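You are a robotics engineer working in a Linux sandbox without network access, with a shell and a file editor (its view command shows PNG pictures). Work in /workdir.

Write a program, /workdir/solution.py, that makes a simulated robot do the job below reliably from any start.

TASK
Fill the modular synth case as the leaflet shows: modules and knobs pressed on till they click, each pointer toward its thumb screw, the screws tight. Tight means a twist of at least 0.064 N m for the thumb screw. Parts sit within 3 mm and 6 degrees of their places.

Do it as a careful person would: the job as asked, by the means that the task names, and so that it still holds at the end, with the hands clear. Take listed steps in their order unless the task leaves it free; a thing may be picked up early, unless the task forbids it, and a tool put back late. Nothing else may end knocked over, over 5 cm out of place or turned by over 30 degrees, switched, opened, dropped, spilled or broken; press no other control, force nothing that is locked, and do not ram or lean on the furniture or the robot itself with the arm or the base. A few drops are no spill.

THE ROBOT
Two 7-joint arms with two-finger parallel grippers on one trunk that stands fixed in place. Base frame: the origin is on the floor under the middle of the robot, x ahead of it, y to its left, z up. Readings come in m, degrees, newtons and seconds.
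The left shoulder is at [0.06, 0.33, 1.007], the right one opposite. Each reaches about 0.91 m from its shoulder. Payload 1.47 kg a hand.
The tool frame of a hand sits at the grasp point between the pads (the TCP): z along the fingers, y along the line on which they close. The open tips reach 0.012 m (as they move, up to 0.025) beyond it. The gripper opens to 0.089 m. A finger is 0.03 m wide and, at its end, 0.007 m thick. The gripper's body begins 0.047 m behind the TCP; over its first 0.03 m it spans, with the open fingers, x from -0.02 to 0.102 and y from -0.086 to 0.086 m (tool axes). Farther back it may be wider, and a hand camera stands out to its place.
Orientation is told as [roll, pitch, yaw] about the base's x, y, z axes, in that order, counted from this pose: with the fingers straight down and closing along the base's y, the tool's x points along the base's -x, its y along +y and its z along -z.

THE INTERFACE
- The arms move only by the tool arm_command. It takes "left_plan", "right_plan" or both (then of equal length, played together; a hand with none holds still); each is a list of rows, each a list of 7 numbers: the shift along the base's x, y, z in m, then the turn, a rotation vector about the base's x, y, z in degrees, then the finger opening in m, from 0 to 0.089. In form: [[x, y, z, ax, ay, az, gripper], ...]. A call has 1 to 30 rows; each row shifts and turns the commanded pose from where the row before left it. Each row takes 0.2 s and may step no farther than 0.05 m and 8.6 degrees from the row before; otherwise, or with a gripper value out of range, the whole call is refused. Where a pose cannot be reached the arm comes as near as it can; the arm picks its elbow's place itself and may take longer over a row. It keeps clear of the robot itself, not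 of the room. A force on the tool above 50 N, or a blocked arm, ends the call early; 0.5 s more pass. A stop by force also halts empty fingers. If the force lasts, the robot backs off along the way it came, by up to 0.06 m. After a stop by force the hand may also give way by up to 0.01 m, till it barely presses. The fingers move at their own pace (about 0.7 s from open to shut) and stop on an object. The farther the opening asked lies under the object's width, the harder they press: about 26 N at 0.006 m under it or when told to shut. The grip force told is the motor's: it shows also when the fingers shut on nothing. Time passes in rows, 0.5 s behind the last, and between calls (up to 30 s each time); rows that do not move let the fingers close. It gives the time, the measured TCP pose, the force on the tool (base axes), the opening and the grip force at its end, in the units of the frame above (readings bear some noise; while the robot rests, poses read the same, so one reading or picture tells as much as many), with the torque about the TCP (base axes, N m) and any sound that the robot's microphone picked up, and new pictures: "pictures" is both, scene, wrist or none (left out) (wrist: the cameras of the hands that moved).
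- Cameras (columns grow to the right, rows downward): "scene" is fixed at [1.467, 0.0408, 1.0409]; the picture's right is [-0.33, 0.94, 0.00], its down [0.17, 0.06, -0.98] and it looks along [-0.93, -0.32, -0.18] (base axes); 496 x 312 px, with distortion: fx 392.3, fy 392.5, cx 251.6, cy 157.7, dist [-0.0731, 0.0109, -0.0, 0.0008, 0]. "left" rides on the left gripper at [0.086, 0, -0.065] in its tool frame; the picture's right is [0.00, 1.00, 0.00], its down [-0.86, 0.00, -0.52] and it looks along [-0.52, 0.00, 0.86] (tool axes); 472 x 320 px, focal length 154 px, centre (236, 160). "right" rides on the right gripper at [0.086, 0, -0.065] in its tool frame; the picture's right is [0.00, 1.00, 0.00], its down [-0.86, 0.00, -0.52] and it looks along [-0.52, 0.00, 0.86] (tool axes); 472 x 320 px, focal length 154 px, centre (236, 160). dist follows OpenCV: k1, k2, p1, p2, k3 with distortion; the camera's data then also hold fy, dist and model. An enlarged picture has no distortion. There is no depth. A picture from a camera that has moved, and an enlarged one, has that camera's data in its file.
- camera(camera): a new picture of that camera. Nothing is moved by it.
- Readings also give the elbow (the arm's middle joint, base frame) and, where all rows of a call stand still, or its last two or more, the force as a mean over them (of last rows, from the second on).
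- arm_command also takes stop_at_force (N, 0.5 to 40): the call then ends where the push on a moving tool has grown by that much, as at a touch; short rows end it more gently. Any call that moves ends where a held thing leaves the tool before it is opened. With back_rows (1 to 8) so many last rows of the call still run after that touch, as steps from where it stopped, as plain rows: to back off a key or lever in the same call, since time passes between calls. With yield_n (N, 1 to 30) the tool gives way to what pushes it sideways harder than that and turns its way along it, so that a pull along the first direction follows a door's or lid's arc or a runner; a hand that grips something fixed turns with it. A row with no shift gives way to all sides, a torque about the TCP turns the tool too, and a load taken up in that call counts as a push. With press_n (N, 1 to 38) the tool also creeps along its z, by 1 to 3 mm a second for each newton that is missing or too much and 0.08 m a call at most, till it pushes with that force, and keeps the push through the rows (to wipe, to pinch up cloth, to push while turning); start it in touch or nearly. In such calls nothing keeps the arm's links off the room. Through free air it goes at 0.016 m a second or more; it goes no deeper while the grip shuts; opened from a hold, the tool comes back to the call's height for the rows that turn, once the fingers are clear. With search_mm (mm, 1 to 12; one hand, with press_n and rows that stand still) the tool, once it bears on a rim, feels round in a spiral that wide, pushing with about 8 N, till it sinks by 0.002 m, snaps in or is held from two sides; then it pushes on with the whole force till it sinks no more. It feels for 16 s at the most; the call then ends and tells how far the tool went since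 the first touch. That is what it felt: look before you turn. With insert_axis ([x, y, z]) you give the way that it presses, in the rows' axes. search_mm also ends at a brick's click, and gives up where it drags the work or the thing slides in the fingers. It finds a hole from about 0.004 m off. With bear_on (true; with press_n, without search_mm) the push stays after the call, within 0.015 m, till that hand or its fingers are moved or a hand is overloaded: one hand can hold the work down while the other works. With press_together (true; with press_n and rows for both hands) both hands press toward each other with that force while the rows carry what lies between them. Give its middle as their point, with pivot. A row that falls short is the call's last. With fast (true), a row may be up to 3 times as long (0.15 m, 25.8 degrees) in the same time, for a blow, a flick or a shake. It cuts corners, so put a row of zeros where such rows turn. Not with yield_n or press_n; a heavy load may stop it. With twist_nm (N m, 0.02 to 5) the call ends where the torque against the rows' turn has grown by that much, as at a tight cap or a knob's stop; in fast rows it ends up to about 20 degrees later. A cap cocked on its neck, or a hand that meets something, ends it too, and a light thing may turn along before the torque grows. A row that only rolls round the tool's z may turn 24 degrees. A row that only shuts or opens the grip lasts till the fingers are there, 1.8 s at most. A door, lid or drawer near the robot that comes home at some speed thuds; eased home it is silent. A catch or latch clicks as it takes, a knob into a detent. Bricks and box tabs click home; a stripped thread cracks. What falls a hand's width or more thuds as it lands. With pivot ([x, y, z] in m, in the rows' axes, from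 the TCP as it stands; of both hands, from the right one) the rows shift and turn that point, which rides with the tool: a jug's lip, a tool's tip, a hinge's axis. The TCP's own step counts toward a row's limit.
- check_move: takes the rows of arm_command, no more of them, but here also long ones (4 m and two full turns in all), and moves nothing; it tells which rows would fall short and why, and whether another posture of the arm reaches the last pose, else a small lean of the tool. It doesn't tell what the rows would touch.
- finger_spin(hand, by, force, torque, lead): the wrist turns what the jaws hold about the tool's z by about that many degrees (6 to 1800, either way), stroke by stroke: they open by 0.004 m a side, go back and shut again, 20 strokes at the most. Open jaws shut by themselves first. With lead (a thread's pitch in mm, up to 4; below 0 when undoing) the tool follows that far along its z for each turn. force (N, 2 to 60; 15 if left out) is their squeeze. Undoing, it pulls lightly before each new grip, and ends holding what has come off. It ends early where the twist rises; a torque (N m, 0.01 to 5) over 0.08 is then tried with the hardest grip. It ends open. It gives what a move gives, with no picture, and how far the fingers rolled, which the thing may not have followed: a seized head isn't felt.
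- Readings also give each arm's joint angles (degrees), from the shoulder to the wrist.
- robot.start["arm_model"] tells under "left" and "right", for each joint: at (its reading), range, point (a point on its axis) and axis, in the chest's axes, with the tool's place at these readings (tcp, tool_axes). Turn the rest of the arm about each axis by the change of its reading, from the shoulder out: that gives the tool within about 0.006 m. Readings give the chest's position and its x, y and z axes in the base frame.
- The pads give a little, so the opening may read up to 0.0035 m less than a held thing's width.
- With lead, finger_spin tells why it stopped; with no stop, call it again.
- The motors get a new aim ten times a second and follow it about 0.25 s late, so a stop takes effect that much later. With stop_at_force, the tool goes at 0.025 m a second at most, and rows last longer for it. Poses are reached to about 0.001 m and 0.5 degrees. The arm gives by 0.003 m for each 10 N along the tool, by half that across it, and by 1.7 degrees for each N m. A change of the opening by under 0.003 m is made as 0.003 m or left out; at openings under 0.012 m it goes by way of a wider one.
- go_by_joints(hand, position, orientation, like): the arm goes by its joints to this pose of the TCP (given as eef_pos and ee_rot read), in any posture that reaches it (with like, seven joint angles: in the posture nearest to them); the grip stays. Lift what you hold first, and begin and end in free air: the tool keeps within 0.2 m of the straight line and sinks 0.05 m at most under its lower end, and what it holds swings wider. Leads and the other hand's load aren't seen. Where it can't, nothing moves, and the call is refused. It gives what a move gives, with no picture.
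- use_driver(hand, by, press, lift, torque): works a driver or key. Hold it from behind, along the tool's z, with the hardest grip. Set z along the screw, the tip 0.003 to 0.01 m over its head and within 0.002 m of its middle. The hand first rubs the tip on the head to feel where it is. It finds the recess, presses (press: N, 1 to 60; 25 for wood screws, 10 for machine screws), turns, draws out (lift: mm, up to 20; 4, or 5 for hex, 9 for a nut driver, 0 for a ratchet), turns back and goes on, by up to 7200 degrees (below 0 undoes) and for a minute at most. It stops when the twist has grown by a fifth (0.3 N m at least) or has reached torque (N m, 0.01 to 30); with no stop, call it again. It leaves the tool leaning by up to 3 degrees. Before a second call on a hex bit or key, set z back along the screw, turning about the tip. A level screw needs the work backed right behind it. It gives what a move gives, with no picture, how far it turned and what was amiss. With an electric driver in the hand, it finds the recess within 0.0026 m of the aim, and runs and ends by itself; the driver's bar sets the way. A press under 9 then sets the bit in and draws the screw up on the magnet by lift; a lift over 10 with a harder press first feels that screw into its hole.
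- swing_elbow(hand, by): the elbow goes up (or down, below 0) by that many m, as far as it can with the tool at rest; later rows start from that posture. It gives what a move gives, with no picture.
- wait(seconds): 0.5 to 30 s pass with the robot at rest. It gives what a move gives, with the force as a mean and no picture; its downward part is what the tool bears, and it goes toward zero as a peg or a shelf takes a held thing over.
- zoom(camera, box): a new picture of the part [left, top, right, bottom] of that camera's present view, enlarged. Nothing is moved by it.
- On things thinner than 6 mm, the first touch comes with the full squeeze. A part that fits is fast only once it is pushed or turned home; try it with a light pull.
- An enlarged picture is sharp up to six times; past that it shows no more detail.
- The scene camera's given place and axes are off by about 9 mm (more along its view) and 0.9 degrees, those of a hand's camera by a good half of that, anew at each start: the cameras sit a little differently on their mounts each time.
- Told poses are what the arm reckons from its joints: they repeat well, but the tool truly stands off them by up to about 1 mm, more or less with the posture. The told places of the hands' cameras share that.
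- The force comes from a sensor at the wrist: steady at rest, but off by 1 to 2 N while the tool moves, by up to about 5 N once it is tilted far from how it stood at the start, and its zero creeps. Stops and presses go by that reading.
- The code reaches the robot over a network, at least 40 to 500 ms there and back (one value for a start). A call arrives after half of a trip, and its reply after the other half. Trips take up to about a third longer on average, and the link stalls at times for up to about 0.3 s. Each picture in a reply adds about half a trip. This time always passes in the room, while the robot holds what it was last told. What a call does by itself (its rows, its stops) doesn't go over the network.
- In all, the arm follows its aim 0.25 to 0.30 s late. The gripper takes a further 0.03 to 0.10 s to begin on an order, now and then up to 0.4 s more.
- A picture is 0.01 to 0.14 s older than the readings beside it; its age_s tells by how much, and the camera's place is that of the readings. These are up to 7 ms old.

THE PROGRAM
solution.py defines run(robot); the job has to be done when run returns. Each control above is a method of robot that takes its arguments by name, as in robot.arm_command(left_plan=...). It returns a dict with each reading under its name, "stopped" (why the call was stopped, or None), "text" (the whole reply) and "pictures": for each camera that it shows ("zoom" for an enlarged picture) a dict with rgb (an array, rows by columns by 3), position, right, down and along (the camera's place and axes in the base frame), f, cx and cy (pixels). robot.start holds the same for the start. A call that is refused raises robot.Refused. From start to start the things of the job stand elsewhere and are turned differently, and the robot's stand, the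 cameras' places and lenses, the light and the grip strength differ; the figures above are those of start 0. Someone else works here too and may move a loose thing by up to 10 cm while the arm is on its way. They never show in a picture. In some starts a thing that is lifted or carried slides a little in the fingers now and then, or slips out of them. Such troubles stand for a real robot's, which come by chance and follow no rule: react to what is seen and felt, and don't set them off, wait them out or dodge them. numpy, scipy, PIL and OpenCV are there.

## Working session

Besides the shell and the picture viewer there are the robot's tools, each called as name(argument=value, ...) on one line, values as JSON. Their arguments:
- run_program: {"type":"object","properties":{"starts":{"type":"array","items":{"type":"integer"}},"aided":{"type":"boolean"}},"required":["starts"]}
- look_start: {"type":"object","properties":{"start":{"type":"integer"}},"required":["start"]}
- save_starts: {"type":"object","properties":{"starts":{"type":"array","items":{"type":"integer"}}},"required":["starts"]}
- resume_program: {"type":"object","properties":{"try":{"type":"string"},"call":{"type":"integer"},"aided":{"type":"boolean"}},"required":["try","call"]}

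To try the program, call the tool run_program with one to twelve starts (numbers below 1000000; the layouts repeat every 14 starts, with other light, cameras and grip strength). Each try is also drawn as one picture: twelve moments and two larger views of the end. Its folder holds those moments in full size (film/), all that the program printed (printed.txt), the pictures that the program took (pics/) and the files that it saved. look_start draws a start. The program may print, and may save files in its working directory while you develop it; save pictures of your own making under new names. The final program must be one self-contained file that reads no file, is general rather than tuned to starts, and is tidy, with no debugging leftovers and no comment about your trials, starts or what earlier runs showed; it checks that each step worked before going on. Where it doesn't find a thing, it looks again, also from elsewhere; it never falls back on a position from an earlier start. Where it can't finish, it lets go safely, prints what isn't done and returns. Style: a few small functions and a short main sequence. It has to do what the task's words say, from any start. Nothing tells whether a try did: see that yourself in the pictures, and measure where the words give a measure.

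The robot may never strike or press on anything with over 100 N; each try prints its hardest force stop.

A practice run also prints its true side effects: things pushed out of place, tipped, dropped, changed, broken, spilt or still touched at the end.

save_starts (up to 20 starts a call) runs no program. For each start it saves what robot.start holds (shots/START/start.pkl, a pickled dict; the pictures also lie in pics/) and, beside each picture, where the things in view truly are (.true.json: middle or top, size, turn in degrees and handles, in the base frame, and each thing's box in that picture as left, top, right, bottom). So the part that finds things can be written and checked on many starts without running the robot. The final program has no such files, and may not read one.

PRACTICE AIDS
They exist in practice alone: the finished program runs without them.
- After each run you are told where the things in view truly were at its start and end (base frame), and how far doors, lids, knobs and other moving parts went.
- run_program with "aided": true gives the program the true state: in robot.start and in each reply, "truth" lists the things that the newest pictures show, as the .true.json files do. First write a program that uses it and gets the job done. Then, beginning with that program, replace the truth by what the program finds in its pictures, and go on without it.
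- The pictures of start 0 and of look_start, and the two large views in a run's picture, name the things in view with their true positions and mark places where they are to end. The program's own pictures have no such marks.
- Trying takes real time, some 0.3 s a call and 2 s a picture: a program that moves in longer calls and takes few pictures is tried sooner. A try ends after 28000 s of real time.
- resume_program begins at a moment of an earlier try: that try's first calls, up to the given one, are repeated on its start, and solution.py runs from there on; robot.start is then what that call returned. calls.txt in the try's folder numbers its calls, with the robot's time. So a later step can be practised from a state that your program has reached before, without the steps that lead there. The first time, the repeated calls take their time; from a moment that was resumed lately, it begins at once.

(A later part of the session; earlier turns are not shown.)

run_program(starts=[4,5,9,10,12,13])

```text
start 4: the program ran to its end; ended at 1282 s after 474 calls; force stops 0; side effects: none; picture: runs/019_start4/film.png
truly, at the start (base frame, m): modular synth case middle [0.701, -0.111, 0.752], turned -88.0 degrees; oscillator module middle [0.571, -0.017, 0.756], turned -7.0 degrees; noise module middle [0.87, -0.128, 0.75], turned -143.0 degrees; filter module middle [0.455, -0.067, 0.756], turned -179.0 degrees; thumb screw middle [0.416, -0.309, 0.738], turned 3.0 degrees; thumb screw middle [0.444, -0.227, 0.738], turned 63.0 degrees; thumb screw middle [0.594, -0.159, 0.738], turned -13.0 degrees; blue knob middle [0.555, -0.234, 0.738], turned -62.0 degrees; red knob middle [0.601, -0.246, 0.738], turned -94.0 degrees; screw block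 middle [0.525, -0.172, 0.738], turned 180.0 degrees; modular synth leaflet middle [0.69, -0.384, 0.863], turned 180.0 degrees
truly, at the end (base frame, m): modular synth case middle [0.667, -0.12, 0.752], turned -77.0 degrees; oscillator module middle [0.656, -0.076, 0.764], turned -77.0 degrees; noise module middle [0.668, -0.125, 0.765], turned -77.0 degrees; filter module middle [0.679, -0.17, 0.764], turned -77.0 degrees; thumb screw middle [0.733, -0.157, 0.773], turned 64.0 degrees; thumb screw middle [0.711, -0.063, 0.773], turned 123.0 degrees; thumb screw middle [0.723, -0.112, 0.773], turned 77.0 degrees; blue knob middle [0.674, -0.072, 0.781], turned -78.0 degrees; red knob middle [0.696, -0.166, 0.781], turned -77.0 degrees; screw block middle [0.525, -0.172, 0.738], turned 180.0 degrees; modular synth leaflet middle [0.69, -0.384, 0.863], turned 180.0 degrees; scrap tray middle [1.025, -0.175, 0.742], turned 180.0 degrees
oscillator [-0.1  0.1 -0.8 -0.2 -0.2  0.1]
noise [-0.2 -0.3 -1.3  0.2 -0.2  0.6]
filter [-0.2  0.7 -0.9 -0.3 -0.2 -0.2]
screw 1 short 6.1 [ 0.4  0.5  6.   0.2 -0.  -0.1]
screw 1 end [ 1.7  0.7  2.3  1.1  0.1 -7.9]
screw 1 [ 0.6  0.8  2.4  1.2 -1.  81.7]
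screw 2 short 5.4 [ 0.2 -0.5  5.4  0.  -0.   0.2]
screw 2 end [   0.4   -1.7    1.1   -1.3    0.2 -122.2]
screw 2 [  0.2  -0.7   1.3   0.4   0.6 -31.9]
screw 3 short 5.7 [ 0.3 -0.1  5.7  0.2 -0.2  0.2]
screw 3 end [ 2.   0.3  2.8  0.3 -0.2  3.7]
screw 3 [ 0.8 -0.   2.7  0.  -0.5 64.3]
blue knob [ 0.2 -0.5  1.2  0.1 -0.1 -0.9]
red knob [ 0.6  0.1  1.8  0.1 -0.1 -0.9]
troubles: ['[134] a move was stopped in row 1 : the held thing left the tool', '[412] the blue knob did not click'] clock 1281.1 calls 474

start 5: the program ran to its end; ended at 762 s after 356 calls; force stops 0; side effects: none; picture: runs/019_start5/film.png
truly, at the start (base frame, m): modular synth case middle [0.702, -0.209, 0.752], turned -97.0 degrees; oscillator module middle [0.558, -0.258, 0.756], turned 178.0 degrees; noise module middle [0.906, -0.16, 0.75], turned 165.0 degrees; filter module middle [0.457, -0.199, 0.756], turned -157.0 degrees; thumb screw middle [0.438, -0.4, 0.738], turned 27.0 degrees; thumb screw middle [0.47, -0.304, 0.738], turned -146.0 degrees; thumb screw middle [0.729, -0.389, 0.738], turned 85.0 degrees; blue knob middle [0.49, -0.42, 0.738], turned 94.0 degrees; red knob middle [0.573, -0.455, 0.738], turned 151.0 degrees; screw block middle [0.525, -0.372, 0.738], turned 180.0 degrees; modular synth leaflet middle [0.69, -0.584, 0.863], turned 180.0 degrees
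truly, at the end (base frame, m): modular synth case middle [0.702, -0.209, 0.752], turned -97.0 degrees; oscillator module middle [0.708, -0.163, 0.764], turned -97.0 degrees; noise module middle [0.906, -0.16, 0.75], turned 165.0 degrees; filter module middle [0.457, -0.199, 0.756], turned -157.0 degrees; thumb screw middle [0.438, -0.4, 0.738], turned 27.0 degrees; thumb screw middle [0.47, -0.304, 0.738], turned -146.0 degrees; thumb screw middle [0.729, -0.389, 0.738], turned 85.0 degrees; blue knob middle [0.49, -0.42, 0.738], turned 94.0 degrees; red knob middle [0.573, -0.455, 0.738], turned 151.0 degrees; screw block middle [0.525, -0.372, 0.738], turned 180.0 degrees; modular synth leaflet middle [0.69, -0.584, 0.863], turned 180.0 degrees; scrap tray middle [1.025, -0.375, 0.742], turned 180.0 degrees
oscillator [-0.4  0.5 -0.3 -0.3 -0.1 -0.1]
EXC Trouble('the noise is no longer where it was')
troubles: ['[96] the noise was not found', '[137] the fingers missed the noise', '[183] the noise was not found', '[232] the noise is no longer where it was', '[267] the fingers missed the noise', '[305] the fingers missed the noise', '[356] the noise is no longer where it was'] clock 761.2 calls 356

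start 9: the program ran to its end; ended at 1256 s after 550 calls; force stops 0; side effects: none; picture: runs/019_start9/film.png
truly, at the start (base frame, m): modular synth case middle [0.738, -0.287, 0.752], turned 180.0 degrees; oscillator module middle [0.566, -0.255, 0.756], turned -180.0 degrees; noise module middle [0.919, -0.25, 0.75], turned 6.0 degrees; filter module middle [0.493, -0.234, 0.756], turned -179.0 degrees; thumb screw middle [0.731, -0.411, 0.738], turned 6.0 degrees; thumb screw middle [0.664, -0.411, 0.738], turned -109.0 degrees; thumb screw middle [0.536, -0.44, 0.738], turned -113.0 degrees; blue knob middle [0.614, -0.442, 0.738], turned 61.0 degrees; red knob middle [0.698, -0.061, 0.738], turned -40.0 degrees; screw block middle [0.525, -0.372, 0.738], turned 180.0 degrees; modular synth leaflet middle [0.688, -0.578, 0.863], turned 178.0 degrees
truly, at the end (base frame, m): modular synth case middle [0.716, -0.278, 0.752], turned 180.0 degrees; oscillator module middle [0.762, -0.278, 0.764], turned -180.0 degrees; noise module middle [0.711, -0.278, 0.765], turned 180.0 degrees; filter module middle [0.666, -0.278, 0.764], turned -180.0 degrees; thumb screw middle [0.829, -0.481, 0.741], turned 160.0 degrees; thumb screw middle [0.711, -0.334, 0.773], turned -79.0 degrees; thumb screw middle [0.665, -0.334, 0.773], turned 50.0 degrees; blue knob middle [0.762, -0.296, 0.781], turned -180.0 degrees; red knob middle [0.666, -0.296, 0.781], turned -179.0 degrees; screw block middle [0.515, -0.359, 0.738], turned 179.0 degrees; modular synth leaflet middle [0.688, -0.578, 0.863], turned 178.0 degrees
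oscillator [-1.4 -0.4  0.2 -0.6  2.9  0.2]
noise [ 0.2 -0.  -0.4 -0.3 -0.4 -0.7]
filter [ 0.1  0.  -0.1 -0.6 -0.6 -0.3]
screw 1 short 9.4 [-0.5 -0.3  6.9 -0.  -1.1  0.7]
screw 1 end [-4.3  1.   3.5  0.2  0.7 10. ]
screw 1 [  67.6 -149.8  -33.8  -73.6  -67.4  -71.7]
screw 2 short 4.5 [ 0.2 -0.3  4.5  0.1 -0.1 -0.3]
screw 2 end [   1.2   -0.3    1.5    1.4   -0.5 -123. ]
screw 2 [   1.3   -0.4    1.4    0.9   -0.  -123.2]
screw 3 short 5.1 [ 0.4 -0.1  5.   0.1 -0.   0.1]
screw 3 end [   1.7   -0.5    1.8    0.3    0.6 -121.1]
screw 3 [   0.4   -0.5    1.7   -0.2    0.7 -121. ]
blue knob [ 0.1  0.8 -5.9 -0.2 -0.   2.5]
red knob [-0.5 -0.9 -7.7  0.   0.3  2.3]
troubles: ['[37] the oscillator is no longer where it was', '[245] the block is no longer where it was', '[249] a move was stopped in row 21 : the held thing left the tool'] clock 1256.0 calls 550

start 10: the program ran to its end; ended at 1457 s after 568 calls; force stops 0; side effects: none; picture: runs/019_start10/film.png
truly, at the start (base frame, m): modular synth case middle [0.748, -0.183, 0.752], turned -74.0 degrees; oscillator module middle [0.575, -0.165, 0.756], turned -164.0 degrees; noise module middle [0.911, -0.333, 0.756], turned -170.0 degrees; filter module middle [0.48, -0.261, 0.756], turned 175.0 degrees; thumb screw middle [0.784, -0.342, 0.738], turned -92.0 degrees; thumb screw middle [0.486, -0.443, 0.738], turned 58.0 degrees; thumb screw middle [0.416, -0.295, 0.738], turned 70.0 degrees; blue knob middle [0.436, -0.161, 0.738], turned -79.0 degrees; red knob middle [0.682, -0.382, 0.738], turned 86.0 degrees; screw block middle [0.525, -0.372, 0.738], turned 180.0 degrees; modular synth leaflet middle [0.69, -0.584, 0.863], turned 180.0 degrees
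truly, at the end (base frame, m): modular synth case middle [0.684, -0.174, 0.752], turned -75.0 degrees; oscillator module middle [0.673, -0.13, 0.764], turned -76.0 degrees; noise module middle [0.686, -0.179, 0.765], turned -75.0 degrees; filter module middle [0.697, -0.224, 0.764], turned -75.0 degrees; thumb screw middle [0.74, -0.165, 0.773], turned 176.0 degrees; thumb screw middle [0.727, -0.116, 0.773], turned 106.0 degrees; thumb screw middle [0.739, -0.236, 0.778], turned 84.0 degrees; blue knob middle [0.436, -0.161, 0.738], turned -79.0 degrees; red knob middle [0.682, -0.382, 0.738], turned 86.0 degrees; screw block middle [0.525, -0.371, 0.738], turned 180.0 degrees; modular synth leaflet middle [0.69, -0.584, 0.863], turned 180.0 degrees
oscillator [-0.   0.7 -0.2 -0.1 -0.7 -0.3]
noise [ 0.1  0.1 -0.8  0.2 -0.6  0.3]
filter [ 1.1  0.7 -0.4  0.2 -0.6  0.2]
screw 1 short 5.3 [0.8 0.1 5.2 0.1 0.1 0.2]
screw 1 end [ 0.8 -0.4  0.3  0.2  1.2  6.7]
screw 1 [ 0.8  0.1  0.6  0.1  0.6 96.4]
screw 2 short 4.6 [-0.2 -0.8  4.5  0.2 -0.1 -0.1]
screw 2 end [  -0.4   -1.4    0.2    1.    -1.7 -116.8]
screw 2 [  1.   -0.6   0.4  -0.3  -1.4 -26.8]
screw 3 short 4.4 [ 0.8  0.3  4.3  0.4  0.3 -0. ]
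screw 3 end [-0.5  2.9 -0.9 -0.7  0.1  9.3]
EXC Trouble('no grasp takes the screw 3 there')
troubles: ['[112] no grasp takes the screw 1 there', '[176] a move was stopped in row 9 : the held thing left the tool', '[399] the screw 3 was not found', '[429] no grasp takes the screw 3 there', '[473] the screw 3 was not found', '[518] the screw 3 was not found', '[552] no grasp takes the screw 3 there', '[560] no grasp takes the screw 3 there', '[568] no grasp takes the screw 3 there'] clock 1456.3 calls 568

start 12: the program ran to its end; ended at 1056 s after 373 calls; force stops 0; side effects: none; picture: runs/019_start12/film.png
truly, at the start (base frame, m): modular synth case middle [0.806, -0.001, 0.752], turned -16.0 degrees; oscillator module middle [0.61, 0.059, 0.756], turned -5.0 degrees; noise module middle [0.758, -0.179, 0.75], turned -84.0 degrees; filter module middle [0.492, 0.068, 0.756], turned -27.0 degrees; thumb screw middle [0.619, -0.159, 0.738], turned -10.0 degrees; thumb screw middle [0.567, -0.109, 0.738], turned 11.0 degrees; thumb screw middle [0.633, -0.228, 0.738], turned -41.0 degrees; blue knob middle [0.431, -0.086, 0.738], turned 108.0 degrees; red knob middle [0.623, -0.094, 0.738], turned -123.0 degrees; screw block middle [0.525, -0.172, 0.738], turned 180.0 degrees; modular synth leaflet middle [0.69, -0.384, 0.863], turned 180.0 degrees
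truly, at the end (base frame, m): modular synth case middle [0.569, 0.035, 0.752], turned -19.0 degrees; oscillator module middle [0.526, 0.049, 0.764], turned -19.0 degrees; noise module middle [0.574, 0.034, 0.766], turned -18.0 degrees; filter module middle [0.617, 0.018, 0.764], turned -19.0 degrees; thumb screw middle [0.544, 0.102, 0.773], turned 120.0 degrees; thumb screw middle [0.635, 0.071, 0.773], turned 134.0 degrees; thumb screw middle [0.592, 0.086, 0.773], turned 57.0 degrees; blue knob middle [0.531, 0.067, 0.781], turned -22.0 degrees; red knob middle [0.623, 0.036, 0.781], turned -19.0 degrees; screw block middle [0.525, -0.173, 0.738], turned -179.0 degrees; modular synth leaflet middle [0.69, -0.384, 0.863], turned 180.0 degrees
oscillator [-0.2 -0.  -0.4  0.3  0.4  0.5]
noise [ 0.8 -0.3 -0.1  0.2  0.5  0. ]
filter [-1.1 -1.5  0.2  0.6  0.7 -0.4]
screw 1 short 4.8 [ 0.5  0.   4.8  0.2 -0.2 -0. ]
screw 1 end [ 1.7  0.8  1.7  0.4  0.2 -2.8]
screw 1 [   1.2    0.7    1.6    0.2    0.9 -152. ]
screw 2 short 4.7 [-0.3  0.3  4.7 -0.1 -0.2  0.3]
screw 2 end [ 0.6 -1.2 -1.2  1.7  0.3 14.8]
screw 2 [   0.9    0.5   -1.    -0.3    3.2 -135.2]
screw 3 short 5.2 [-0.4  0.8  5.1 -0.1  0.  -0.2]
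screw 3 end [  -1.5    1.5    0.    -0.8    0.7 -126.2]
screw 3 [  0.1   1.5   0.2   1.1  -2.6 113.3]
blue knob [ 0.8 -0.4 -2.2  1.3  0.1 -1.6]
red knob [-0.2  1.2  1.5  0.2 -0.5 -0.1]
troubles: None clock 1055.4 calls 373

start 13: the program ran to its end; ended at 1474 s after 601 calls; force stops 0; side effects: none; picture: runs/019_start13/film.png
truly, at the start (base frame, m): modular synth case middle [0.754, -0.237, 0.752], turned 5.0 degrees; oscillator module middle [0.585, -0.052, 0.756], turned -159.0 degrees; noise module middle [0.928, -0.292, 0.756], turned 168.0 degrees; filter module middle [0.463, -0.048, 0.756], turned 172.0 degrees; thumb screw middle [0.589, -0.324, 0.738], turned -157.0 degrees; thumb screw middle [0.483, -0.346, 0.738], turned -39.0 degrees; thumb screw middle [0.702, -0.03, 0.738], turned 175.0 degrees; blue knob middle [0.734, -0.345, 0.738], turned -174.0 degrees; red knob middle [0.425, -0.405, 0.738], turned 32.0 degrees; screw block middle [0.525, -0.272, 0.738], turned 180.0 degrees; modular synth leaflet middle [0.692, -0.475, 0.863], turned -180.0 degrees
truly, at the end (base frame, m): modular synth case middle [0.713, -0.227, 0.752], turned 19.0 degrees; oscillator module middle [0.67, -0.242, 0.764], turned 20.0 degrees; noise module middle [0.718, -0.226, 0.765], turned 19.0 degrees; filter module middle [0.761, -0.211, 0.764], turned 19.0 degrees; thumb screw middle [0.652, -0.189, 0.773], turned 13.0 degrees; thumb screw middle [0.7, -0.173, 0.773], turned 91.0 degrees; thumb screw middle [0.743, -0.158, 0.773], turned 70.0 degrees; blue knob middle [0.664, -0.225, 0.781], turned 21.0 degrees; red knob middle [0.755, -0.194, 0.781], turned 23.0 degrees; screw block middle [0.525, -0.274, 0.738], turned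 178.0 degrees; modular synth leaflet middle [0.692, -0.475, 0.863], turned -180.0 degrees; scrap tray middle [1.025, -0.275, 0.742], turned 180.0 degrees; thumb nut middle [1.118, -0.149, 0.842], turned -180.0 degrees
oscillator [-0.4  0.4 -0.8  0.8  0.3  0.5]
noise [-1.6 -0.1 -0.8  0.6  1.1  0.6]
filter [ 0.5  0.  -0.5  0.2 -0.4  0.1]
screw 1 short 5.2 [ 0.4  0.1  5.2 -0.1 -0.3 -0. ]
screw 1 end [  -0.1   -0.     3.1    0.3   -0.9 -123.8]
screw 1 [   0.5   -0.4    3.     0.3   -0.7 -124.1]
screw 2 short 4.6 [ 0.3 -0.1  4.6 -0.   0.   0.1]
screw 2 end [   0.8   -0.6    1.9    0.6    0.1 -118.8]
screw 2 [   0.6    0.2    1.9    0.6    0.1 -119.5]
screw 3 short 8.9 [-0.5  0.5  6.   0.5 -1.1 -0.2]
screw 3 end [  0.9   0.9   2.8  -0.4  -1.4 -14.9]
screw 3 [  1.7   0.4   2.8   0.1  -1.3 -44.4]
blue knob [-0.3  0.4 -2.5 -0.5 -1.4  1.1]
red knob [ 1.3  0.4  2.3 -0.9  0.2  3.3]
troubles: ['[39] a move was stopped in row 5 : the held thing left the tool', '[78] the noise is no longer where it was', '[120] a move was stopped in row 4 : the held thing left the tool', '[202] a move was stopped in row 26 : the held thing left the tool', '[470] the blue knob did not click', '[502] the blue knob did not click', '[533] the blue knob did not click'] clock 1473.8 calls 601
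```

```bash
cd /workdir && ls && wc -l src/*.py dev/*.py && cat src/00_head.py src/10_shapes.py src/20_vision.py
```

```text
build.sh
dev
lst.py
mont.py
pics
runs
shots
solution.py
src
src_v1
start0
    64 src/00_head.py
   161 src/10_shapes.py
   101 src/20_vision.py
   114 src/25_chart.py
    61 src/30_arm.py
   159 src/35_hand.py
   133 src/40_plan.py
   177 src/45_look.py
   205 src/50_skills.py
    43 src/60_main.py
    60 dev/base.py
    58 dev/data.py
    17 dev/e1.py
    44 dev/e10.py
    29 dev/e2.py
    35 dev/e3.py
    38 dev/e4.py
    53 dev/e5.py
    82 dev/e6.py
    46 dev/e7.py
    51 dev/e8.py
    51 dev/e9.py
   110 dev/fit.py
    10 dev/ims.py
    54 dev/kin.py
    14 dev/lib.py
    13 dev/show.py
    10 dev/sub.py
     3 dev/t.py
    18 dev/t_cal.py
    15 dev/t_joint.py
     9 dev/t_lay.py
    15 dev/t_plan.py
    16 dev/t_screw.py
    65 dev/trace.py
    29 dev/viz.py
   117 dev/x_arm.py
  2280 total
"""Fills the modular synth case with the right arm. Lengths are in mm, angles in degrees."""
from functools import cache
from itertools import islice, product

import cv2
import numpy as np
from numpy.linalg import inv, norm
from scipy.ndimage import gaussian_filter1d, maximum_filter1d
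from scipy.spatial import ConvexHull
from scipy.spatial.transform import Rotation


class Trouble(Exception):
    """A step did not work."""


# ---------------------------------------------------------------- poses

X, Y, Z = np.eye(3)
DOWN = np.diag([1., -1, -1, 1])


def pose(point=(0, 0, 0), axes=np.eye(3)):
    T = np.eye(4)
    T[:3, :3], T[:3, 3] = axes, point
    return T


def shift(x=0, y=0, z=0):
    return pose((x, y, z))


def twist(v):
    return pose(v[:3], Rotation.from_rotvec(v[3:], degrees=True).as_matrix())


def turn(axis, angle):
    return twist(np.r_[0, 0, 0, axis * angle])


def put(T, points):
    return np.asarray(points) @ T[:3, :3].T + T[:3, 3]


def gap(A, B):
    """The shift and the turn that lead from pose A to pose B, in the base's axes."""
    spin = Rotation.from_matrix(B[..., :3, :3] @ np.swapaxes(A[..., :3, :3], -1, -2))
    return np.concatenate([B[..., :3, 3] - A[..., :3, 3], spin.as_rotvec(degrees=True)], -1)


def near(A, B, distance, angle):
    d = gap(A, B)
    return norm(d[:3]) < distance and norm(d[3:]) < angle


def heading(v):
    return np.degrees(np.arctan2(v[1], v[0]))


def lean(azimuth, tilt, roll=0):
    """Tool axes with the fingers tilted from straight down toward the azimuth."""
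    return turn(Z, azimuth) @ turn(Y, -tilt) @ turn(Z, roll) @ DOWN


# ---------------------------------------------------------------- shapes

def block(x, y, z, bevel=0):
    """Corners of a box; a single number is a half size about zero."""
    spans = np.array([(-s, s) if np.isscalar(s) else s for s in (x, y, z)], float)
    corners = np.array(list(product(*spans)))
    inward = np.sign(spans.mean(1) - corners) * bevel
    return np.vstack([corners + inward * (1 - axis) for axis in np.eye(3)])


def circle(x, y, z, radius, n=24):
    a = np.arange(n) * 2 * np.pi / n
    return np.c_[x + radius * np.cos(a), y + radius * np.sin(a), np.full(n, z)]


def lathe(*profile, y=0):
    return np.vstack([circle(0, y, z, radius) for radius, z in profile])


def line(a, b, step=3, faces=(Z, -Z)):
    """Edge samples: place, direction and the normals of the two faces that meet there."""
    a, b = np.array(a, float), np.array(b, float)
    n = max(1, round(norm(b - a) / step))
    places = a + (np.arange(n)[:, None] + .5) / n * (b - a)
    return np.stack([places, *(np.tile(v, (n, 1)) for v in ((b - a) / norm(b - a), *faces))], 1)


def loop(points, step=3):
    return np.vstack([line(a, b, step) for a, b in zip(points, np.roll(points, 1, 0))])


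class Shape:
    """Convex solids (colour, corners), with the edges of the sharp ones and with the marks that are printed on them."""

    def __init__(self, sharp, blunt=(), marks=(), step=3):
        self.colours, hulls = zip(*((colour, ConvexHull(corners)) for colour, corners in (*sharp, *blunt)))
        self.planes = [np.unique(h.equations.round(6), axis=0) for h in hulls]
        self.frames = np.array([pose((h.max_bound + h.min_bound) / 2) for h in hulls])
        self.halves = np.array([(h.max_bound - h.min_bound) / 2 for h in hulls])
        self.corners = np.vstack([h.points[h.vertices] for h in hulls])
        self.middle = (self.corners.max(0) + self.corners.min(0)) / 2
        self.radius = norm(self.corners - self.middle, axis=1).max()
        edges = [np.zeros((0, 4, 3)), *marks]
        for hull in hulls[:len(sharp)]:
            normals = hull.equations[:, :3]
            for (i, k), j in np.ndenumerate(hull.neighbors):
                if i < j and normals[i] @ normals[j] < .9999:
                    edges.append(line(*hull.points[np.delete(hull.simplices[i], k)], step, normals[[i, j]]))
        self.edges = np.vstack(edges)

    def crossings(self, starts, ends):
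        """Where the lines from the starts (0) to the ends (1) enter and leave each solid."""
        spans = []
        for planes in self.planes:
            outside = starts @ planes[:, :3].T + planes[:, 3] + .15
            rate = (ends - starts) @ planes[:, :3].T + 1e-9
            spans.append([np.where(rate < 0, -outside / rate, -np.inf).max(1), np.where(rate > 0, -outside / rate, np.inf).min(1)])
        return np.swapaxes(spans, 0, 1)


def case_shape():
    marks = [loop(circle(x, SCREW_Y, 38, 1.65, 12)) for x in BAYS.values()]
    for s in (1, -1):
        marks += [line((-72, s * y, 38), (72, s * y, 38), 4) for y in (48.6, 66.7)]
        marks += [loop(circle(s * x, -51.3, 40.2, 4.65, 12)) for x in (85, 98.2)]
        marks += [line((s * 76.4, y - 7, 40), (s * 76.4, y + 7, 40)) for y in (57, -57)]
    cheeks = [('brown', block(x, 69, (0, 44), 1)) for x in ((-119, -107), (107, 119))]
    walls = [('grey', block(107, y, (0, 37.2))) for y in ((-66.7, -48.5), (48.5, 66.7))]
    walls += [('black', block(x, 64.2, (0, 40))) for x in ((-107, -76.4), (76.4, 107))]
    walls += [(None, block((x - 2, x + 2), 48.5, (0, 34))) for x in DIVIDERS] + [(None, block(107, 60, (0, 8)))]
    return Shape(cheeks, walls, marks, 4)


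def module_shape(colour, half, shaft):
    sharp = [('grey', block(half - 2.6, 45, (0, 30))), (colour, block(half, 64.25, (30, 31.7))),
             ('black', block(13, (-26, -14), (31, 52), .9))]
    marks = [loop(circle(0, SCREW_Y, 31.7, 2.5, 12))]
    marks += [loop(circle(s * half * .44, -51.3, 31.8, 4.65, 12)) for s in (1, -1)]
    return Shape(sharp, [('grey', lathe((3, 32), (3, 46), y=SHAFT_Y))] * shaft, marks)


def knob_shape(colour):
    marks = [line((x, .8, 17.1), (x, 9.2, 17.1), .8) for x in (-.95, .95)] + [loop(circle(0, 0, 17, 9.2)), loop(circle(0, 0, 0, 3.2))]
    return Shape([(colour, lathe((9.8, 0), (9.8, 16), (9.2, 17)))], [('grey', block(1, (0, 9.2), (16, 17.2)))], marks, 2)


def finger_shape(x, y, z, radius):
    """A flat piece of a finger, its end at z with rounded corners."""
    rim = np.vstack([circle(s * (x - radius), z - radius, 0, radius, 16) for s in (1, -1)])[:, :2]
    return np.array([(u, v, w) for (u, w), v in product([*rim, (x, z - 38), (-x, z - 38)], y)])


def finger_tip(opening):
    """How far the finger tips reach beyond the TCP."""
    return np.sqrt(55 ** 2 - (opening / 2 - 9) ** 2) - 29.7


@cache
def hand_shape(opening):
    y, z = opening / 2, finger_tip(opening)
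    sharp, blunt = [], [block(26, 52, (-80, -46)), block(38, 52, (-150, -80)), block((-60, -30), 18, (-119, -80))]
    for side in ((1, 1, 1), (1, -1, 1)):
        sharp += [side * finger_shape(half, (y + a, y + b), z - back, r) for half, a, b, back, r in FINGER]
        blunt += [side * block(15, (y + 2, y + 20), (z - 66, z - 38)), side * block(8, (y + 15, y + 43), (z - 88, z - 46))]
    return Shape([('black', s) for s in sharp], [('black', s) for s in blunt], (), 1)


FINGER = [(14.6, 0, 1.5, 1, 3), (16, 1.5, 6.9, 0, 4), (8.5, 6.9, 12.9, 7.5, 7)]
WIDEST, GAPE, CRUISE, SPIN_REACH = 88, 9, 85, 712
POSTURE_LIMITS = (-90, -40, -25, 30, -125, -35, -180), (90, 180, 25, 180, 125, 180, 180)
MIDDLE_POSTURE = np.array([25, 10, 0, 100, 0, 70])
SCREW_Y, SHAFT_Y, DIVIDERS = 56, 18, (-15.24, 25.4)
BAYS = {'oscillator': -45.72, 'noise': 5.08, 'filter': 50.8}
KNOBS = {'blue knob': 'oscillator', 'red knob': 'filter'}
SCREWS = ('screw 1', 'screw 2', 'screw 3')
SEATS = {**{name: ('case', shift(x, 0, 8)) for name, x in BAYS.items()},
         **{name: (module, shift(0, SCREW_Y, 31.7)) for name, module in zip(SCREWS, BAYS)},
         **{name: (module, shift(0, SHAFT_Y, 34.5)) for name, module in KNOBS.items()}}
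SCREW = [('grey', lathe((7.3, 0), (7.9, .7), (7.9, 12.3), (7.3, 13))), ('steel', lathe((.9, -8), (1.9, -6.6), (1.9, 0)))]
SHAPES = {
    'leaflet': Shape([('grey', block(210, (0, 320), (-3, 0)))], [(None, block(208, (2, 318), (-150, -2)))], (), 8),
    'case': case_shape(),
    'oscillator': module_shape('blue', 30.3, True),
    'noise': module_shape('green', 20.15, False),
    'filter': module_shape('red', 25.2, True),
    'block': Shape([('brown', block(54, 18, (0, 16)))], (), [loop(circle(x, 0, 16, 2.6, 12)) for x in (-36, 0, 36)]),
    **{name: knob_shape(name.split()[0]) for name in KNOBS},
    **dict.fromkeys(SCREWS, Shape(SCREW, (), [loop(circle(0, 0, 13, 7.25), .5)], 1)),
    'wall': Shape([], [(None, block(2000, (205, 700), 2000))]),
    'table': Shape([], [(None, block(2000, 2000, (-500, -3)))]),
}
WRIST = Shape([], [(None, s) for s in (block((70, 110), 22, (-100, -60)), block((30, 95), 10, (-150, -90)), block(44, 44, (-250, -150)))])


def separation(frames, halves, things):
    """The least gap between the things (shape, pose) and each set of boxes (frames, half sizes); below zero they overlap."""
    if len(frames) > 200:
        return np.concatenate([separation(part, halves, things) for part in np.array_split(frames, 2)])
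    others = inv(np.vstack([T @ shape.frames for shape, T in things]))
    sizes = np.vstack([shape.halves for shape, _ in things])
    middles = np.tensordot(frames[..., 3], others[:, :3], (-1, -1))
    gaps = norm(np.maximum(abs(middles) - sizes, 0), axis=-1) - norm(halves, axis=1)[:, None]
    i, j, k = np.nonzero(gaps < 20)
    R = others[k, :3, :3] @ frames[i, j, :3, :3]
    own = R.transpose(0, 2, 1)
    axes = np.concatenate([0 * own + np.eye(3), own, np.cross(np.eye(3)[:, None], own[:, None]).reshape(-1, 9, 3)], 1)
    spans = abs(axes @ middles[i, j, k, :, None]) - abs(axes) @ sizes[k, :, None] - abs(axes @ R) @ halves[j, :, None]
    lengths = norm(axes, axis=2)
    gaps[i, j, k] = np.where(lengths > .05, spans[..., 0] / (lengths + 1e-9), -99).max(1)
    return gaps.min((1, 2))


def rests(name):
    """The ways in which a thing can rest on a level top, the usual one first."""
    tilts = {**dict.fromkeys(SCREWS, (90, 180)), **dict.fromkeys(KNOBS, (0, 90, 180)), **dict.fromkeys(BAYS, (0, 85, -85))}
    ways, shape = [turn(Y, a) for a in tilts.get(name, [0])], SHAPES[name]
    if name == 'leaflet':
        return [turn(X, 56)]
    return [shift(*-put(T, shape.middle)[:2], -put(T, shape.corners)[:, 2].min()) @ T for T in ways]


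# ---------------------------------------------------------------- fitting shapes to pictures

class View:
    """A picture of the hand's camera, with the camera's pose and the hand that may hide things in it."""

    def __init__(self, picture, camera, hand):
        self.rgb = picture['rgb'].astype(np.float32)
        self.f, self.centre = picture['f'], np.array([picture['cx'], picture['cy']]) - .5
        self.camera, self.hand = camera, hand

    def pixels(self, points):
        p = put(inv(self.camera), points)
        return p[..., :2] / np.maximum(p[..., 2:], 1) * self.f + self.centre

    def shows(self, pixels):
        return ((pixels > 2) & (pixels < np.array(self.rgb.shape[1::-1]) - 3)).all(-1)

    def unhidden(self):
        """One at the pixels that the hand does not cover, else zero."""
        rows, columns = self.rgb.shape[:2]
        u, v = np.meshgrid(np.arange(4, columns, 8), np.arange(4, rows, 8))
        rays = put(self.camera, np.stack([u - self.centre[0], v - self.centre[1], 0 * u + self.f], -1).reshape(-1, 3))
        free = ~hidden(rays, self.camera[:3, 3], [self.hand]).reshape(u.shape)
        return cv2.resize(cv2.erode(free.astype(np.float32), np.ones((3, 3))), (columns, rows))

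    def sample(self, pixels):
        return cv2.remap(self.rgb, pixels.astype(np.float32), None, cv2.INTER_LINEAR, borderMode=cv2.BORDER_REPLICATE)


def hidden(points, eye, things, beyond=0):
    """Whether the things cut the lines of sight to the points, or their sequels by that many lengths."""
    cut = np.zeros(len(points), bool)
    for shape, T in things:
        enter, leave = shape.crossings(put(inv(T), points), put(inv(T), eye))
        cut |= (np.maximum(enter, -beyond) < np.minimum(leave, 1)).any(0)
    return cut


def outline(shape, T, eye, others=(), beyond=0):
    """The outline and the marks of a shape, as far as they can be seen from the eye."""
    rays = put(inv(T), eye) - shape.edges[:, 0]
    one, other = np.einsum('nfi,ni->fn', shape.edges[:, 2:], rays / norm(rays, axis=1)[:, None])
    edges = shape.edges[(one * other < 0) & ((one != -other) | (abs(one) > .3))]
    return edges[~hidden(put(T, edges[:, 0]), eye, [(shape, T), *others], beyond)]


def find_edges(view, T, edges, reach, dark):
    """Looks across each edge for the picture's own: gives its normal, its place along that, and its strength."""
    at, ahead, out = (view.pixels(put(T, edges[:, 0] + .1 * v)) for v in (0, edges[:, 1], edges[:, 2] + edges[:, 3]))
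    along = (ahead - at) / (norm(ahead - at, axis=1)[:, None] + 1e-9)
    across = along[:, ::-1] * (-1, 1)
    across[((out - at) * across).sum(1) < 0] *= -1
    step = max(.5, reach / 12)
    offsets = np.arange(-16, 17) * step
    spots = at[:, None] + offsets[:, None] * across[:, None]
    profile = np.mean([view.sample(spots + k * max(1, step) * along[:, None]) for k in range(-2, 3)], 0)
    slope = gaussian_filter1d(profile, max(1, .8 / step), axis=1, order=1)
    strength = np.maximum(slope.mean(2), 0) if dark else norm(slope, axis=2)
    peaks = (strength >= np.roll(strength, 1, 1)) & (strength >= np.roll(strength, -1, 1)) & (abs(offsets) <= reach)
    best = np.argmax(peaks * np.sqrt(strength) * np.exp(-(offsets / reach) ** 2), 1).clip(1, 31)
    a, b, c = (strength[np.arange(len(at)), best + k] for k in (-1, 0, 1))
    offset = offsets[best] + step * np.clip(.5 * (a - c) / np.minimum(a - 2 * b + c, -1e-6), -.5, .5)
    return across, (at * across).sum(1) + offset, peaks.any(1) * np.clip(b / 4, 0, 1)


def align(scene, spread, reaches):
    """Finds the unknowns that put the edges of shapes on those in the pictures, and the share of edges that agree.

    scene(x) lists (view, shape, pose, things that may hide it); spread tells how far each unknown may be from zero."""
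    x, prior, share = np.zeros(len(spread)), np.diag(np.array(spread, float) ** -2), 0
    for reach in reaches:
        found = []
        for (view, shape, T, others), *nudged in zip(scene(x), *(scene(x + d) for d in np.eye(len(x)) * .01)):
            eye, fingers = view.camera[:3, 3], shape is view.hand[0]
            edges = outline(shape, T, eye, others, 3 * fingers)
            edges = edges[view.shows(view.pixels(put(T, edges[:, 0])))]
            if len(edges) > 4:
                width = max(2, reach * view.f / norm(put(T, edges[:, 0].mean(0)) - eye))
                across, target, weight = find_edges(view, T, edges, width, fingers)
                places = np.array([(view.pixels(put(P, edges[:, 0])) * across).sum(1) for P in (T, *(n[2] for n in nudged))])
                found.append(((places[1:] - places[0]).T / .01, places[0] - target, weight, np.full(len(edges), width)))
        if not found:
            return x, 0
        J, miss, weight, width = (np.concatenate(v) for v in zip(*found))
        step = np.zeros(len(x))
        for softness in (.6, .6, .3, .3, .3):
            w = weight / (1 + ((miss + J @ step) / (softness * width)) ** 2) ** 2 / (width / 2) ** 2
            step = np.linalg.solve(J.T @ (J * w[:, None]) + prior, -J.T @ (w * miss) - prior @ x)
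        x += step
        share = np.mean(np.minimum(2 * weight, 1) * (abs(miss + J @ step) < width / 2))
    return x, share


def fit(shape, T, views, others, spread, reaches, axes=np.eye(4)):
    """Refines the pose of a thing in some views; spread is told along and about the axes given."""
    frame = pose(put(T, shape.middle), axes[:3, :3])
    local = inv(frame) @ T
    x, share = align(lambda x: [(v, shape, frame @ twist(x) @ local, [v.hand, *others]) for v in views], spread, reaches)
    return frame @ twist(x) @ local, share
```

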